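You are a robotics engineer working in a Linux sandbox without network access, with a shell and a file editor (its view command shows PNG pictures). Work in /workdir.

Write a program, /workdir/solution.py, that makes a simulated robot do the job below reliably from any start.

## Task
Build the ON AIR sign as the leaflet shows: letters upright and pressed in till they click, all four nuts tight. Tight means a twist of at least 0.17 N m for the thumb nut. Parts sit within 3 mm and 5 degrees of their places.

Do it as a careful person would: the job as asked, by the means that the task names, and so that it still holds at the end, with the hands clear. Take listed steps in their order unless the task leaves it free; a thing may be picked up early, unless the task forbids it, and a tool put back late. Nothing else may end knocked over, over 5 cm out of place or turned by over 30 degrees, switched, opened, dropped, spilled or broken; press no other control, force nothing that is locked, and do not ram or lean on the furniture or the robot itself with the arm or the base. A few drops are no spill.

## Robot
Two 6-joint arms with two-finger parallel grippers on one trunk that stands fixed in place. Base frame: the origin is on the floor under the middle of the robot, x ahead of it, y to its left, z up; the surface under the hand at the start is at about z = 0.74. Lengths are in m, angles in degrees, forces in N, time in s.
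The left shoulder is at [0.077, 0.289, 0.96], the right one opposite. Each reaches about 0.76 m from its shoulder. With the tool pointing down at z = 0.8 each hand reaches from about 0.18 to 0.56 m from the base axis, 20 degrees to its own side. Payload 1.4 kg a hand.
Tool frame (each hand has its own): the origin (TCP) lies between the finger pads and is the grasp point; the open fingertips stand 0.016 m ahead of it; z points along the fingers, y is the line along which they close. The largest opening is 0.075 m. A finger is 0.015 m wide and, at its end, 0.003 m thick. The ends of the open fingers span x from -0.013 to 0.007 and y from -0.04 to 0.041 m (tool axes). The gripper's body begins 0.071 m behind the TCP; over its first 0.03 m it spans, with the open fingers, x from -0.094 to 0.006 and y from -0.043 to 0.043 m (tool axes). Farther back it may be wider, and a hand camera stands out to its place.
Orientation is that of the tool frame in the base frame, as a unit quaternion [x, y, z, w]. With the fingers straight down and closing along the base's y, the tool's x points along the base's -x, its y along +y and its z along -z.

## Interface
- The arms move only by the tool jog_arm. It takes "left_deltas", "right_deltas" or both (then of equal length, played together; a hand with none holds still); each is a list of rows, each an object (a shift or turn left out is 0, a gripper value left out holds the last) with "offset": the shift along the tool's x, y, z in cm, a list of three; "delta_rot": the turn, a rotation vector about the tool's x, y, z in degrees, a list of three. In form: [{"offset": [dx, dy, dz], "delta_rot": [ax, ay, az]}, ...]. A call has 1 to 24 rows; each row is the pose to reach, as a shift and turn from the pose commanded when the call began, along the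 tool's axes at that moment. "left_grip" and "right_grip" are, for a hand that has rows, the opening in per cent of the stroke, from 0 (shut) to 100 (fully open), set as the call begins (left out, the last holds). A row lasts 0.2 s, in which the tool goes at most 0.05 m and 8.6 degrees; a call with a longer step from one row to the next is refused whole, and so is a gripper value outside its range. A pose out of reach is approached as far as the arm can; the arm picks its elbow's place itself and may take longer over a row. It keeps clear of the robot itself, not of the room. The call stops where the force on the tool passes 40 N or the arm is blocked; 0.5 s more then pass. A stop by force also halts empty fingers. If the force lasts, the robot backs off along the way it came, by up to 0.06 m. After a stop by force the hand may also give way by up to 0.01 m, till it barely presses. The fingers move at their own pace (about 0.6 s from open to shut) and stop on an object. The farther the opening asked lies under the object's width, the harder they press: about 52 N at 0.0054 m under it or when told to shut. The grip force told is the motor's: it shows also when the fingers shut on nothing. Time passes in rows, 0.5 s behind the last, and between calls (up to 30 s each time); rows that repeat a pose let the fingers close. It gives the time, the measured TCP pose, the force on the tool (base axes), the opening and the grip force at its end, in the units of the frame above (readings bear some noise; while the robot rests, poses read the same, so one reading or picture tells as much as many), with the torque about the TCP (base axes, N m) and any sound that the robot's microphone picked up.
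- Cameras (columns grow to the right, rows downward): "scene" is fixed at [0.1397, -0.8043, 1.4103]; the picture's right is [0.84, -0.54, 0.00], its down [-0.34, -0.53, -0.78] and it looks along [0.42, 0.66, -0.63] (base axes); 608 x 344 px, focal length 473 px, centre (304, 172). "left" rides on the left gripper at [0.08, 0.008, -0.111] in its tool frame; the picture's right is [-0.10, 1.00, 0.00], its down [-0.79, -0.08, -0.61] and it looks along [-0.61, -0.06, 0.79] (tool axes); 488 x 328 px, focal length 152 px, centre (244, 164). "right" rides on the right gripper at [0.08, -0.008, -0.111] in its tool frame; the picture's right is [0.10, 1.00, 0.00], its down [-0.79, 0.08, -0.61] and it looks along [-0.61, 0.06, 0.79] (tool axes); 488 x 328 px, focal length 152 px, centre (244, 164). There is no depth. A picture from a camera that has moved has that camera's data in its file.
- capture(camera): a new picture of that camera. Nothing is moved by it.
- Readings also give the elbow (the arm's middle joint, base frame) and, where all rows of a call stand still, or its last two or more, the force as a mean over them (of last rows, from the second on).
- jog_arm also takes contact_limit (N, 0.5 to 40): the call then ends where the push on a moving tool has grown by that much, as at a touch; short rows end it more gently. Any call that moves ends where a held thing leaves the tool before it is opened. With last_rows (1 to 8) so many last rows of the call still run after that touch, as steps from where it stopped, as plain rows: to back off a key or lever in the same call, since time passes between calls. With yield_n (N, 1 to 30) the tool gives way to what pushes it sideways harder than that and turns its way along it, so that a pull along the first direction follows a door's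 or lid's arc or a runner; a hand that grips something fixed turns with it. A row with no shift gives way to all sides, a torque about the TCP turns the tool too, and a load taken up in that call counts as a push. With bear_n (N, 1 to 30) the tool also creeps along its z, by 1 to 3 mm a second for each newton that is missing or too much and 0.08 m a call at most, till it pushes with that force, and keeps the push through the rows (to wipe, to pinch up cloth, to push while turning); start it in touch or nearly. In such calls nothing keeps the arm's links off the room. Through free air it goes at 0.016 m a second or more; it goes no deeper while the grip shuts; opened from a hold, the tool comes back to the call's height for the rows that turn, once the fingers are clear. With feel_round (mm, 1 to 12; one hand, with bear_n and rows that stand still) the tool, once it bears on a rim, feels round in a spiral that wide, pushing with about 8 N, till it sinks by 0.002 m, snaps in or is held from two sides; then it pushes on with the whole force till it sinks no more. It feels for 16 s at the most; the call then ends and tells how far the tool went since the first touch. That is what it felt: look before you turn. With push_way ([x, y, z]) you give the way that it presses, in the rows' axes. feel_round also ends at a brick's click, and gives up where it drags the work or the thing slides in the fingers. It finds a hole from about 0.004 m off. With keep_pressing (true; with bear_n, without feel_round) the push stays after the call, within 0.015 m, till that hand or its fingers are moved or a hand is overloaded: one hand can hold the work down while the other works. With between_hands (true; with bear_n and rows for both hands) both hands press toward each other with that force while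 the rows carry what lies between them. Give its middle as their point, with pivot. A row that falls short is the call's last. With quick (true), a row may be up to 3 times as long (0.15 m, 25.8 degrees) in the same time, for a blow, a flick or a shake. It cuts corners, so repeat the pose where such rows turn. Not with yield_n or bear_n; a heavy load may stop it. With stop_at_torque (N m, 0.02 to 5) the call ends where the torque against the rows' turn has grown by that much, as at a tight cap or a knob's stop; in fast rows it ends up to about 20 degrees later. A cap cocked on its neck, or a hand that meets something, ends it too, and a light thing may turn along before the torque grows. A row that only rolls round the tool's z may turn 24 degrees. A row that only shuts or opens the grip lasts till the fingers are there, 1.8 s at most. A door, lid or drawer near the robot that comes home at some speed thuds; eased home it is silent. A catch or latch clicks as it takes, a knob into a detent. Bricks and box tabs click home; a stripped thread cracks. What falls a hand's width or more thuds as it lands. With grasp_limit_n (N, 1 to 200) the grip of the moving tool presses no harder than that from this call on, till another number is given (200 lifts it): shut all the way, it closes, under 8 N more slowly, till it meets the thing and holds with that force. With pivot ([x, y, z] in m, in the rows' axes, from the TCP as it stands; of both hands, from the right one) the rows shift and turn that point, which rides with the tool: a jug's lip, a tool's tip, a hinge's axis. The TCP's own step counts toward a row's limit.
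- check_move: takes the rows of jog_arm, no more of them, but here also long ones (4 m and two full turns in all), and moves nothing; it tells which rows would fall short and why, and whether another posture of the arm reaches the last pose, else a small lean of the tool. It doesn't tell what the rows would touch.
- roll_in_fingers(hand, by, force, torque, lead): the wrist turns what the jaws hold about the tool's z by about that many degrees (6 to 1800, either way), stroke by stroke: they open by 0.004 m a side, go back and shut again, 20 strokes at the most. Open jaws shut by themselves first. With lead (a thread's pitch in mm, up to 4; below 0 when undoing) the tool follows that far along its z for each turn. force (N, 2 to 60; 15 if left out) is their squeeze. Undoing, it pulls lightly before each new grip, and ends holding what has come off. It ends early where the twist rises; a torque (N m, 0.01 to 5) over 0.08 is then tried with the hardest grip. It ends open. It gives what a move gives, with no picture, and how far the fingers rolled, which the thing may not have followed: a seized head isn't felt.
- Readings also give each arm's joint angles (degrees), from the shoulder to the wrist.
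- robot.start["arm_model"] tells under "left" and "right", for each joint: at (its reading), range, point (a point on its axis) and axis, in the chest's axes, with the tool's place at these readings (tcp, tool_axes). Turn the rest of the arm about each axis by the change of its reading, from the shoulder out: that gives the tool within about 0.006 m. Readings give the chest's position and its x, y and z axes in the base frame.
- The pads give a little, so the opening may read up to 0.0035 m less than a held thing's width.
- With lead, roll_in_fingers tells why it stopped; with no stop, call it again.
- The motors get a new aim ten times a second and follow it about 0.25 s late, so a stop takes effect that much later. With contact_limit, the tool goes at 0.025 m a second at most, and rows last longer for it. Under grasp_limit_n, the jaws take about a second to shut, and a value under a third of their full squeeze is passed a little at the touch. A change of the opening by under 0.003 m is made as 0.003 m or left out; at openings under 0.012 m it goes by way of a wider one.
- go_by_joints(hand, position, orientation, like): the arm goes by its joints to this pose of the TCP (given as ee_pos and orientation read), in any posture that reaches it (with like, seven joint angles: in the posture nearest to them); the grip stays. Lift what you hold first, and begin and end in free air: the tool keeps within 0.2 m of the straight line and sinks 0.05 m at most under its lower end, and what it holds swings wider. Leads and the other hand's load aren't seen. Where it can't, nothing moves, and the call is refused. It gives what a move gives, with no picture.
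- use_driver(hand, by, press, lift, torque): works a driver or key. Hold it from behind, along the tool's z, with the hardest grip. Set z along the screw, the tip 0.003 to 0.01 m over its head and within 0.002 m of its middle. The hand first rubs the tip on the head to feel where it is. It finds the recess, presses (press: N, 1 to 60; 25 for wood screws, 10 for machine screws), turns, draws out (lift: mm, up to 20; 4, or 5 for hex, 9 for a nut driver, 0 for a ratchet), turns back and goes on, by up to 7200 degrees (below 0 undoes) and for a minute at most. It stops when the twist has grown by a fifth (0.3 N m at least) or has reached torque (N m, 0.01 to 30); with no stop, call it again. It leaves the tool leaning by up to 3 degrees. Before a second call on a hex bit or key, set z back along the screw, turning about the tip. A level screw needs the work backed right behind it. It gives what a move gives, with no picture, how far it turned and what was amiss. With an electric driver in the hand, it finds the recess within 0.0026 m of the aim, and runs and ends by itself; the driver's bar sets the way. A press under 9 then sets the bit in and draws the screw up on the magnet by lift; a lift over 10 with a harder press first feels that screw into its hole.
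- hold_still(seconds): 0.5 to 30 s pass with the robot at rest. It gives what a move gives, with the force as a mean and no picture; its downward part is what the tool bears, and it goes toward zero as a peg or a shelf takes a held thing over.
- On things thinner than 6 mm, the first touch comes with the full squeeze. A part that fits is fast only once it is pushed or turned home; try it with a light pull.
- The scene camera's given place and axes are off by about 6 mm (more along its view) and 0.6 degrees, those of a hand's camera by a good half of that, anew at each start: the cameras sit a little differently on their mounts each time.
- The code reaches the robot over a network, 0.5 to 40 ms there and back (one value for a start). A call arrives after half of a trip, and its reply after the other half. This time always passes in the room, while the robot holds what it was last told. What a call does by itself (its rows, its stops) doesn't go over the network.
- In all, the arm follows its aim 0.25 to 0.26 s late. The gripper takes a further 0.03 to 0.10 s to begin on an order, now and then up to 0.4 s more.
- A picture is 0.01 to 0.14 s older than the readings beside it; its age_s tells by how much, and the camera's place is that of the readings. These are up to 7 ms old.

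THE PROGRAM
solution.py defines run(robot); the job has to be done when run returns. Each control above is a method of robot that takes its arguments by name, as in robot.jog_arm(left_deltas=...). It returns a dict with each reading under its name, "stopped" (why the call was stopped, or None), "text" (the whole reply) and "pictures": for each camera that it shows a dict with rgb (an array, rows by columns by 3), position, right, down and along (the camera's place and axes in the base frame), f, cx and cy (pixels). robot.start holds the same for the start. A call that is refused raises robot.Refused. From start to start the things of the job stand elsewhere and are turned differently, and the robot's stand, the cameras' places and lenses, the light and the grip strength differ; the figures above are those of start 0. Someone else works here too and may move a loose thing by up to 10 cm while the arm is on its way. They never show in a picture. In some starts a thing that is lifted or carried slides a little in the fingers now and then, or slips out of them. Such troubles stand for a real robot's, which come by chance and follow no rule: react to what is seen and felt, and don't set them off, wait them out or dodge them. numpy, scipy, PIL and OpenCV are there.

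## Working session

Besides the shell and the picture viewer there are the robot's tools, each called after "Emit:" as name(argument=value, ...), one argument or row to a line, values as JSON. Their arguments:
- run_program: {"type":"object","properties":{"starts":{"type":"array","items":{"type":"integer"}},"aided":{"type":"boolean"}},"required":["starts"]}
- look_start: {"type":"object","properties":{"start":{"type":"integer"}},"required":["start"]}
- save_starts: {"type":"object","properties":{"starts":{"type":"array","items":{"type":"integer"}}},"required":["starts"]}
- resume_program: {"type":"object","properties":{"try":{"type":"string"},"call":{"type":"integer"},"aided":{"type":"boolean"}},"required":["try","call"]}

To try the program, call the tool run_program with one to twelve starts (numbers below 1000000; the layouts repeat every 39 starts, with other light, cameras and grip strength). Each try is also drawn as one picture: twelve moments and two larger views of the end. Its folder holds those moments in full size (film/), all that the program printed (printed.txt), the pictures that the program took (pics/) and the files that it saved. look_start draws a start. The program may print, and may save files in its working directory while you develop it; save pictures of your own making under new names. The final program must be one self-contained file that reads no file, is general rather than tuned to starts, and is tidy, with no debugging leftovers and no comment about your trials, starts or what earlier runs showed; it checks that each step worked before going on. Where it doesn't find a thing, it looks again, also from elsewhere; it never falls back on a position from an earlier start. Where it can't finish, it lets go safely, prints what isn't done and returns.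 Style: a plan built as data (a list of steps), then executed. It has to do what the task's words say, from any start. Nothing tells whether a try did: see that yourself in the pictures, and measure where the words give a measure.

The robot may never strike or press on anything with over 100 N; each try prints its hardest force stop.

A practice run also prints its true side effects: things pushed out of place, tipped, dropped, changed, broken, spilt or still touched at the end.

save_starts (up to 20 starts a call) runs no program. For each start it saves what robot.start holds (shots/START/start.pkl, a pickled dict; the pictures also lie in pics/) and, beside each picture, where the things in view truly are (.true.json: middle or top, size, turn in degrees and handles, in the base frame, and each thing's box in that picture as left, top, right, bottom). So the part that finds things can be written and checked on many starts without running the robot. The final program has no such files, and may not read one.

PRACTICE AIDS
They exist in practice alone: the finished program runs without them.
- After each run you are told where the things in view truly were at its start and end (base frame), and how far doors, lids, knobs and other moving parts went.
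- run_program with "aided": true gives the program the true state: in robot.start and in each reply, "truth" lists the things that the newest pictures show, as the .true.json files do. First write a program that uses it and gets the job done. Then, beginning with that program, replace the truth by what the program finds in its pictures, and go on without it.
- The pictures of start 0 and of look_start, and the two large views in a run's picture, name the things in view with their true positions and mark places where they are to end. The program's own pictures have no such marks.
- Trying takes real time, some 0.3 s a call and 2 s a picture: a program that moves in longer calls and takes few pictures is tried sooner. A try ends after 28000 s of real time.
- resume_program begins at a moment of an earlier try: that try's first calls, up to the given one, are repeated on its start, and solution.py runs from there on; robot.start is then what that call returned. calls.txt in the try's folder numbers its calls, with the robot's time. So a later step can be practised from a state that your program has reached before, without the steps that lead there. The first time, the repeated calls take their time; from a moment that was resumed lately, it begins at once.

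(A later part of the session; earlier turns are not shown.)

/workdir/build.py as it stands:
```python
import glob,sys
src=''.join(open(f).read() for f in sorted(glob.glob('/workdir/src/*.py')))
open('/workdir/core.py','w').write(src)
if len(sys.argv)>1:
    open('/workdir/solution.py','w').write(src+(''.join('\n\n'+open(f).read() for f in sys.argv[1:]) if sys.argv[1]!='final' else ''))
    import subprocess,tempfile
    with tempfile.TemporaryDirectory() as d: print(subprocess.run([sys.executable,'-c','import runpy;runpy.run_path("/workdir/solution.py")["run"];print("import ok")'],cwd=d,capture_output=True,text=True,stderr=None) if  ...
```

Emit:
run_program(
  starts=[32,71,110,27,66,105],
  aided=true,
)

```text
start 32: the program ran to its end; ended at 146 s after 69 calls; force stops 0; side effects: none; picture: runs/097_start32/film.png
truly, at the start (base frame, m): sign case middle [0.35, -0.12, 0.768], turned -93.0 degrees; spacer sleeve middle [0.255, -0.173, 0.75], turned -95.0 degrees; spacer sleeve middle [0.396, -0.37, 0.75], turned 130.0 degrees; spacer sleeve middle [0.566, -0.27, 0.75], turned -74.0 degrees; spacer sleeve middle [0.194, -0.376, 0.75], turned -47.0 degrees; clear cover middle [0.486, -0.203, 0.802], turned -89.0 degrees; red letter tile middle [0.473, 0.107, 0.749], turned -2.0 degrees; orange letter tile middle [0.566, -0.074, 0.749], turned -159.0 degrees; yellow letter tile middle [0.288, 0.182, 0.749], turned 157.0 degrees; green letter tile middle [0.382, 0.273, 0.749], turned -161.0 degrees; blue letter tile middle [0.226, 0.001, 0.749], turned 174.0 degrees; thumb nut middle [0.192, -0.242, 0.747], turned 66.0 degrees; thumb nut middle [0.242, -0.087, 0.747], turned 5.0 degrees; thumb nut middle [0.358, -0.412, 0.747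], turned -85.0 degrees; thumb nut middle [0.308, -0.389, 0.747], turned 103.0 degrees; cover stand middle [0.486, -0.203, 0.752], turned -89.0 degrees
truly, at the end (base frame, m): sign case middle [0.35, -0.12, 0.768], turned -93.0 degrees; spacer sleeve middle [0.255, -0.173, 0.75], turned -95.0 degrees; spacer sleeve middle [0.396, -0.37, 0.75], turned 130.0 degrees; spacer sleeve middle [0.566, -0.27, 0.75], turned -74.0 degrees; spacer sleeve middle [0.194, -0.376, 0.75], turned -47.0 degrees; clear cover middle [0.353, -0.12, 0.785], turned -93.0 degrees; red letter tile middle [0.473, 0.107, 0.749], turned -2.0 degrees; orange letter tile middle [0.566, -0.074, 0.749], turned -159.0 degrees; yellow letter tile middle [0.288, 0.182, 0.749], turned 157.0 degrees; green letter tile middle [0.382, 0.273, 0.749], turned -161.0 degrees; blue letter tile middle [0.226, 0.001, 0.749], turned 174.0 degrees; thumb nut middle [0.192, -0.242, 0.747], turned 66.0 degrees; thumb nut middle [0.242, -0.087, 0.747], turned 5.0 degrees; thumb nut middle [0.358, -0.412, 0.747], turned -85.0 degrees; thumb nut middle [0.308, -0.389, 0.747], turned 103.0 degrees; cover stand middle [0.486, -0.203, 0.752], turned -89.0 degrees
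The sign is built.

start 71: the program ran to its end; ended at 146 s after 69 calls; force stops 0; side effects: none; picture: runs/097_start71/film.png
truly, at the start (base frame, m): sign case middle [0.35, -0.12, 0.768], turned -93.0 degrees; spacer sleeve middle [0.255, -0.173, 0.75], turned -95.0 degrees; spacer sleeve middle [0.396, -0.37, 0.75], turned 130.0 degrees; spacer sleeve middle [0.566, -0.27, 0.75], turned -74.0 degrees; spacer sleeve middle [0.194, -0.376, 0.75], turned -47.0 degrees; clear cover middle [0.486, -0.203, 0.802], turned -89.0 degrees; red letter tile middle [0.473, 0.107, 0.749], turned -2.0 degrees; orange letter tile middle [0.566, -0.074, 0.749], turned -159.0 degrees; yellow letter tile middle [0.288, 0.182, 0.749], turned 157.0 degrees; green letter tile middle [0.382, 0.273, 0.749], turned -161.0 degrees; blue letter tile middle [0.226, 0.001, 0.749], turned 174.0 degrees; thumb nut middle [0.192, -0.242, 0.747], turned 66.0 degrees; thumb nut middle [0.242, -0.087, 0.747], turned 5.0 degrees; thumb nut middle [0.358, -0.412, 0.747], turned -85.0 degrees; thumb nut middle [0.308, -0.389, 0.747], turned 103.0 degrees; cover stand middle [0.486, -0.203, 0.752], turned -89.0 degrees
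truly, at the end (base frame, m): sign case middle [0.35, -0.12, 0.768], turned -93.0 degrees; spacer sleeve middle [0.255, -0.173, 0.75], turned -95.0 degrees; spacer sleeve middle [0.396, -0.37, 0.75], turned 130.0 degrees; spacer sleeve middle [0.566, -0.27, 0.75], turned -74.0 degrees; spacer sleeve middle [0.194, -0.376, 0.75], turned -47.0 degrees; clear cover middle [0.353, -0.12, 0.785], turned -93.0 degrees; red letter tile middle [0.473, 0.107, 0.749], turned -2.0 degrees; orange letter tile middle [0.566, -0.074, 0.749], turned -159.0 degrees; yellow letter tile middle [0.288, 0.182, 0.749], turned 157.0 degrees; green letter tile middle [0.382, 0.273, 0.749], turned -161.0 degrees; blue letter tile middle [0.226, 0.001, 0.749], turned 174.0 degrees; thumb nut middle [0.192, -0.242, 0.747], turned 66.0 degrees; thumb nut middle [0.242, -0.087, 0.747], turned 5.0 degrees; thumb nut middle [0.358, -0.412, 0.747], turned -85.0 degrees; thumb nut middle [0.308, -0.389, 0.747], turned 103.0 degrees; cover stand middle [0.486, -0.203, 0.752], turned -89.0 degrees
The sign is built.

start 110: the program ran to its end; ended at 147 s after 69 calls; force stops 0; side effects: none; picture: runs/097_start110/film.png
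truly, at the start (base frame, m): sign case middle [0.35, -0.12, 0.768], turned -93.0 degrees; spacer sleeve middle [0.255, -0.173, 0.75], turned -95.0 degrees; spacer sleeve middle [0.396, -0.37, 0.75], turned 130.0 degrees; spacer sleeve middle [0.566, -0.27, 0.75], turned -74.0 degrees; spacer sleeve middle [0.194, -0.376, 0.75], turned -47.0 degrees; clear cover middle [0.486, -0.203, 0.802], turned -89.0 degrees; red letter tile middle [0.473, 0.107, 0.749], turned -2.0 degrees; orange letter tile middle [0.566, -0.074, 0.749], turned -159.0 degrees; yellow letter tile middle [0.288, 0.182, 0.749], turned 157.0 degrees; green letter tile middle [0.382, 0.273, 0.749], turned -161.0 degrees; blue letter tile middle [0.226, 0.001, 0.749], turned 174.0 degrees; thumb nut middle [0.192, -0.242, 0.747], turned 66.0 degrees; thumb nut middle [0.242, -0.087, 0.747], turned 5.0 degrees; thumb nut middle [0.358, -0.412, 0.747], turned -85.0 degrees; thumb nut middle [0.308, -0.389, 0.747], turned 103.0 degrees; cover stand middle [0.486, -0.203, 0.752], turned -89.0 degrees
truly, at the end (base frame, m): sign case middle [0.35, -0.119, 0.768], turned -93.0 degrees; spacer sleeve middle [0.255, -0.173, 0.75], turned -95.0 degrees; spacer sleeve middle [0.396, -0.37, 0.75], turned 130.0 degrees; spacer sleeve middle [0.566, -0.27, 0.75], turned -74.0 degrees; spacer sleeve middle [0.194, -0.376, 0.75], turned -47.0 degrees; clear cover middle [0.353, -0.118, 0.785], turned -93.0 degrees; red letter tile middle [0.473, 0.107, 0.749], turned -2.0 degrees; orange letter tile middle [0.566, -0.074, 0.749], turned -159.0 degrees; yellow letter tile middle [0.288, 0.182, 0.749], turned 157.0 degrees; green letter tile middle [0.382, 0.273, 0.749], turned -161.0 degrees; blue letter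 tile middle [0.226, 0.001, 0.749], turned 174.0 degrees; thumb nut middle [0.192, -0.242, 0.747], turned 66.0 degrees; thumb nut middle [0.242, -0.087, 0.747], turned 5.0 degrees; thumb nut middle [0.358, -0.412, 0.747], turned -85.0 degrees; thumb nut middle [0.308, -0.389, 0.747], turned 103.0 degrees; cover stand middle [0.487, -0.203, 0.752], turned -89.0 degrees
The sign is built.

start 27: the program ran to its end; ended at 153 s after 81 calls; force stops 0; side effects: none; picture: runs/097_start27/film.png
truly, at the start (base frame, m): sign case middle [0.367, -0.071, 0.768], turned -90.0 degrees; spacer sleeve middle [0.515, -0.233, 0.75], turned 10.0 degrees; spacer sleeve middle [0.304, -0.287, 0.75], turned -121.0 degrees; spacer sleeve middle [0.4, -0.428, 0.75], turned 0.0 degrees; spacer sleeve middle [0.268, -0.34, 0.75], turned 142.0 degrees; clear cover middle [0.499, -0.012, 0.802], turned -88.0 degrees; red letter tile middle [0.378, 0.413, 0.749], turned 106.0 degrees; orange letter tile middle [0.578, 0.12, 0.749], turned -12.0 degrees; yellow letter tile middle [0.403, 0.277, 0.749], turned 89.0 degrees; green letter tile middle [0.24, 0.181, 0.749], turned -24.0 degrees; blue letter tile middle [0.314, 0.315, 0.749], turned -2.0 degrees; thumb nut middle [0.246, -0.238, 0.747], turned -124.0 degrees; thumb nut middle [0.345, -0.369, 0.747], turned 157.0 degrees; thumb nut middle [0.504, -0.486, 0.747], turned -121.0 degrees; thumb nut middle [0.4, -0.348, 0.747], turned 10.0 degrees; cover stand middle [0.499, -0.012, 0.752], turned -88.0 degrees
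truly, at the end (base frame, m): sign case middle [0.366, -0.071, 0.768], turned -90.0 degrees; spacer sleeve middle [0.515, -0.233, 0.75], turned 10.0 degrees; spacer sleeve middle [0.304, -0.287, 0.75], turned -121.0 degrees; spacer sleeve middle [0.4, -0.428, 0.75], turned 0.0 degrees; spacer sleeve middle [0.268, -0.34, 0.75], turned 142.0 degrees; clear cover middle [0.368, -0.072, 0.785], turned -90.0 degrees; red letter tile middle [0.378, 0.413, 0.749], turned 106.0 degrees; orange letter tile middle [0.578, 0.12, 0.749], turned -12.0 degrees; yellow letter tile middle [0.403, 0.277, 0.749], turned 89.0 degrees; green letter tile middle [0.24, 0.181, 0.749], turned -24.0 degrees; blue letter tile middle [0.314, 0.315, 0.749], turned -2.0 degrees; thumb nut middle [0.246, -0.238, 0.747], turned -124.0 degrees; thumb nut middle [0.345, -0.369, 0.747], turned 157.0 degrees; thumb nut middle [0.504, -0.486, 0.747], turned -121.0 degrees; thumb nut middle [0.4, -0.348, 0.747], turned 10.0 degrees
The sign is built.

start 66: the program ran to its end; ended at 150 s after 71 calls; force stops 0; side effects: none; picture: runs/097_start66/film.png
truly, at the start (base frame, m): sign case middle [0.367, -0.071, 0.768], turned -90.0 degrees; spacer sleeve middle [0.515, -0.233, 0.75], turned 10.0 degrees; spacer sleeve middle [0.304, -0.287, 0.75], turned -121.0 degrees; spacer sleeve middle [0.4, -0.428, 0.75], turned 0.0 degrees; spacer sleeve middle [0.268, -0.34, 0.75], turned 142.0 degrees; clear cover middle [0.499, -0.012, 0.802], turned -88.0 degrees; red letter tile middle [0.378, 0.413, 0.749], turned 106.0 degrees; orange letter tile middle [0.578, 0.12, 0.749], turned -12.0 degrees; yellow letter tile middle [0.403, 0.277, 0.749], turned 89.0 degrees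; green letter tile middle [0.24, 0.181, 0.749], turned -24.0 degrees; blue letter tile middle [0.314, 0.315, 0.749], turned -2.0 degrees; thumb nut middle [0.246, -0.238, 0.747], turned -124.0 degrees; thumb nut middle [0.345, -0.369, 0.747], turned 157.0 degrees; thumb nut middle [0.504, -0.486, 0.747], turned -121.0 degrees; thumb nut middle [0.4, -0.348, 0.747], turned 10.0 degrees; cover stand middle [0.499, -0.012, 0.752], turned -88.0 degrees
truly, at the end (base frame, m): sign case middle [0.367, -0.072, 0.768], turned -90.0 degrees; spacer sleeve middle [0.515, -0.233, 0.75], turned 10.0 degrees; spacer sleeve middle [0.304, -0.287, 0.75], turned -121.0 degrees; spacer sleeve middle [0.4, -0.428, 0.75], turned 0.0 degrees; spacer sleeve middle [0.268, -0.34, 0.75], turned 142.0 degrees; clear cover middle [0.37, -0.073, 0.785], turned -90.0 degrees; red letter tile middle [0.378, 0.413, 0.749], turned 106.0 degrees; orange letter tile middle [0.578, 0.12, 0.749], turned -12.0 degrees; yellow letter tile middle [0.403, 0.277, 0.749], turned 89.0 degrees; green letter tile middle [0.24, 0.181, 0.749], turned -24.0 degrees; blue letter tile middle [0.314, 0.315, 0.749], turned -2.0 degrees; thumb nut middle [0.246, -0.238, 0.747], turned -124.0 degrees; thumb nut middle [0.345, -0.369, 0.747], turned 157.0 degrees; thumb nut middle [0.504, -0.486, 0.747], turned -121.0 degrees; thumb nut middle [0.4, -0.348, 0.747], turned 10.0 degrees
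The sign is built.

start 105: the program ran to its end; ended at 148 s after 71 calls; force stops 0; side effects: none; picture: runs/097_start105/film.png
truly, at the start (base frame, m): sign case middle [0.367, -0.071, 0.768], turned -90.0 degrees; spacer sleeve middle [0.515, -0.233, 0.75], turned 10.0 degrees; spacer sleeve middle [0.304, -0.287, 0.75], turned -121.0 degrees; spacer sleeve middle [0.4, -0.428, 0.75], turned 0.0 degrees; spacer sleeve middle [0.268, -0.34, 0.75], turned 142.0 degrees; clear cover middle [0.499, -0.012, 0.802], turned -88.0 degrees; red letter tile middle [0.378, 0.413, 0.749], turned 106.0 degrees; orange letter tile middle [0.578, 0.12, 0.749], turned -12.0 degrees; yellow letter tile middle [0.403, 0.277, 0.749], turned 89.0 degrees; green letter tile middle [0.24, 0.181, 0.749], turned -24.0 degrees; blue letter tile middle [0.314, 0.315, 0.749], turned -2.0 degrees; thumb nut middle [0.246, -0.238, 0.747], turned -124.0 degrees; thumb nut middle [0.345, -0.369, 0.747], turned 157.0 degrees; thumb nut middle [0.504, -0.486, 0.747], turned -121.0 degrees; thumb nut middle [0.4, -0.348, 0.747], turned 10.0 degrees; cover stand middle [0.499, -0.012, 0.752], turned -88.0 degrees
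truly, at the end (base frame, m): sign case middle [0.367, -0.072, 0.768], turned -90.0 degrees; spacer sleeve middle [0.515, -0.233, 0.75], turned 10.0 degrees; spacer sleeve middle [0.304, -0.287, 0.75], turned -121.0 degrees; spacer sleeve middle [0.4, -0.428, 0.75], turned 0.0 degrees; spacer sleeve middle [0.268, -0.34, 0.75], turned 142.0 degrees; clear cover middle [0.37, -0.073, 0.785], turned -90.0 degrees; red letter tile middle [0.378, 0.413, 0.749], turned 106.0 degrees; orange letter tile middle [0.578, 0.12, 0.749], turned -12.0 degrees; yellow letter tile middle [0.403, 0.277, 0.749], turned 89.0 degrees; green letter tile middle [0.24, 0.181, 0.749], turned -24.0 degrees; blue letter tile middle [0.314, 0.315, 0.749], turned -2.0 degrees; thumb nut middle [0.246, -0.238, 0.747], turned -124.0 degrees; thumb nut middle [0.345, -0.369, 0.747], turned 157.0 degrees; thumb nut middle [0.504, -0.486, 0.747], turned -121.0 degrees; thumb nut middle [0.4, -0.348, 0.747], turned 10.0 degrees
The sign is built.
```

```bash
cd /workdir && python3 build.py final && awk 'length>120' solution.py | head; wc -l solution.py; python3 -c "import ast;ast.parse(open('solution.py').read())"; cp -r src src_098; diff sol_final_a.py solution.py | head -400
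```

```text
import ok
3041 solution.py
1389c1389
<         self.case = None
---
>         self.case = self.case_before_cover = None
1393c1393
<         self.cover_in_stand = True
---
>         self.cover_in_stand, self.cover_handled = True, False
1598c1598
<         Once shifted, the cover may lean and tip in its slots."""
---
>         Once handled, the cover may lean and tip in its slots."""
1601c1601
<         if self.slid.any() or self.moved.any():
---
>         if self.cover_handled:
2504c2504
< STAND_LEEWAY = 0.035
---
> STAND_LEEWAY, CASE_LEEWAY = 0.035, 0.02
2508c2508,2509
< SAFE_TILT, LEAN_SHORT = 12, 0.0025
---
> SAFE_TILT, LEAN_SHORT = 12, 0.0035
> HOOKED, HOOKED_PLAY = (0, 0.0008), (0.003, 0.0022)
2549a2551,2558
> def wedging(case, hold, tilt):
>     """How far the fingers reach onto the cover, and the opening and the tool's pose at which the leaning cover
>     has come down to a safe tilt and is wedged in the jaws."""
>     bite, flatter = max(COVER_BITE, carry(hold, FINGER_FACE)[:, Y].max() - COVER[0, Y]), min(tilt, SAFE_TILT)
>     opening = COVER_THICKNESS + bite * np.tan(np.radians(tilt - flatter))
>     return bite, opening, bearing(case, hold, tilt, flatter, opening)
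> 
> 
2642a2652
>     bench.cover_handled = True
2709a2720
>     hands.bench.case_before_cover = hands.bench.case
2710a2722,2723
>     if not arm.holds_load():
>         raise Setback("the cover has slipped from the fingers")
2713c2726
< def lay_cover(hands, arm):
---
> def hook_cover(hands, arm, tilt):
2715,2716c2728,2729
<     holes. Eases the jaws so that it flattens while wedged in them, opens them, and draws the lower finger out."""
<     bench, watcher, (tilt, steeper) = hands.bench, hands.other(arm), arm.load.laying
---
>     holes. While the other hand sees a hole off its stud, slides the cover that way."""
>     bench, watcher = hands.bench, hands.other(arm)
2721a2735,2738
>     def seen():
>         cover = see_cover(hands, watcher, inverse(bench.case) @ arm.tool @ arm.load.pose)
>         return bench.case @ cover
> 
2725,2726c2742,2743
<         cover = see_cover(hands, watcher, inverse(bench.case) @ arm.tool @ arm.load.pose)
<         arm.load.pose = inverse(arm.tool) @ bench.case @ cover
---
>         cover = seen()
>         arm.load.pose = inverse(arm.tool) @ cover
2728,2733d2744
<     hands.rest(watcher)
<     hold = inverse(arm.load.pose)
<     bite, flatter = max(COVER_BITE, carry(hold, FINGER_FACE)[:, Y].max() - COVER[0, Y]), min(tilt, SAFE_TILT)
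<     wedge = COVER_THICKNESS + bite * np.tan(np.radians(tilt - flatter))
<     wedged = bearing(bench.case, hold, tilt, flatter, wedge)
<     flat, sunk, out = letting_down(bench.case, hold, tilt, steeper, bite)
2735c2746,2765
<     arm.glide(shift(z=-0.002) @ wedged, trust=0.0, pace=0.06)
---
>     arm.glide(shift(z=-0.002) @ wedging(bench.case, inverse(arm.load.pose), tilt)[-1], trust=0.0, pace=0.06)
>     for _ in range(12):
>         cover = seen()
>         case = facing(bench.case)
>         errors = hole_errors(inverse(case) @ cover)[HOLES[:, Y] > 0, :2] - HOOKED
>         if (np.abs(errors) < HOOKED_PLAY).all():
>             return hands.rest(watcher)
>         slide = case[:2, :2] @ np.clip(0.7 * errors[norm(errors).argmax()], -0.003, 0.003)
>         start, end = arm.joints_for(np.array([arm.tool, shift(*slide) @ arm.tool]))
>         arm.send([arm.joints + arm.lead + end - start], pace=0.06)
>     raise Setback("the studs do not catch the cover's holes")
> 
> 
> def lay_cover(hands, arm):
>     """Hooks the held cover on the far studs. Eases the jaws so that it flattens while wedged in them, opens them,
>     and draws the lower finger out."""
>     bench, (tilt, steeper) = hands.bench, arm.load.laying
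>     hook_cover(hands, arm, tilt)
>     bite, wedge, wedged = wedging(bench.case, inverse(arm.load.pose), tilt)
>     flat, sunk, out = letting_down(bench.case, inverse(arm.load.pose), tilt, steeper, bite)
2746,2747c2776,2777
<     some of its holes have dropped or gone a little beyond their studs."""
<     bench, depth = hands.bench, 0.008
---
>     some of its holes have dropped or gone a little beyond their studs, or the case is pushed along."""
>     bench, case, depth = hands.bench, hands.bench.case, 0.008
2765c2795,2796
<         if left < 0.0004 or errors[2] > -0.005 or place_of(arm.tool - tool) @ ahead > 0.035:
---
>         futile = place_of(arm.tool - tool) @ ahead > 0.035 or flat_gap(case, bench.case) > 0.006
>         if left < 0.0004 or errors[2] > -0.005 or futile:
2784a2816,2817
>         if flat_gap(bench.case_before_cover, bench.case) > CASE_LEEWAY:
>             raise Setback("the cover is stuck against the studs, and pushes the case along")
```

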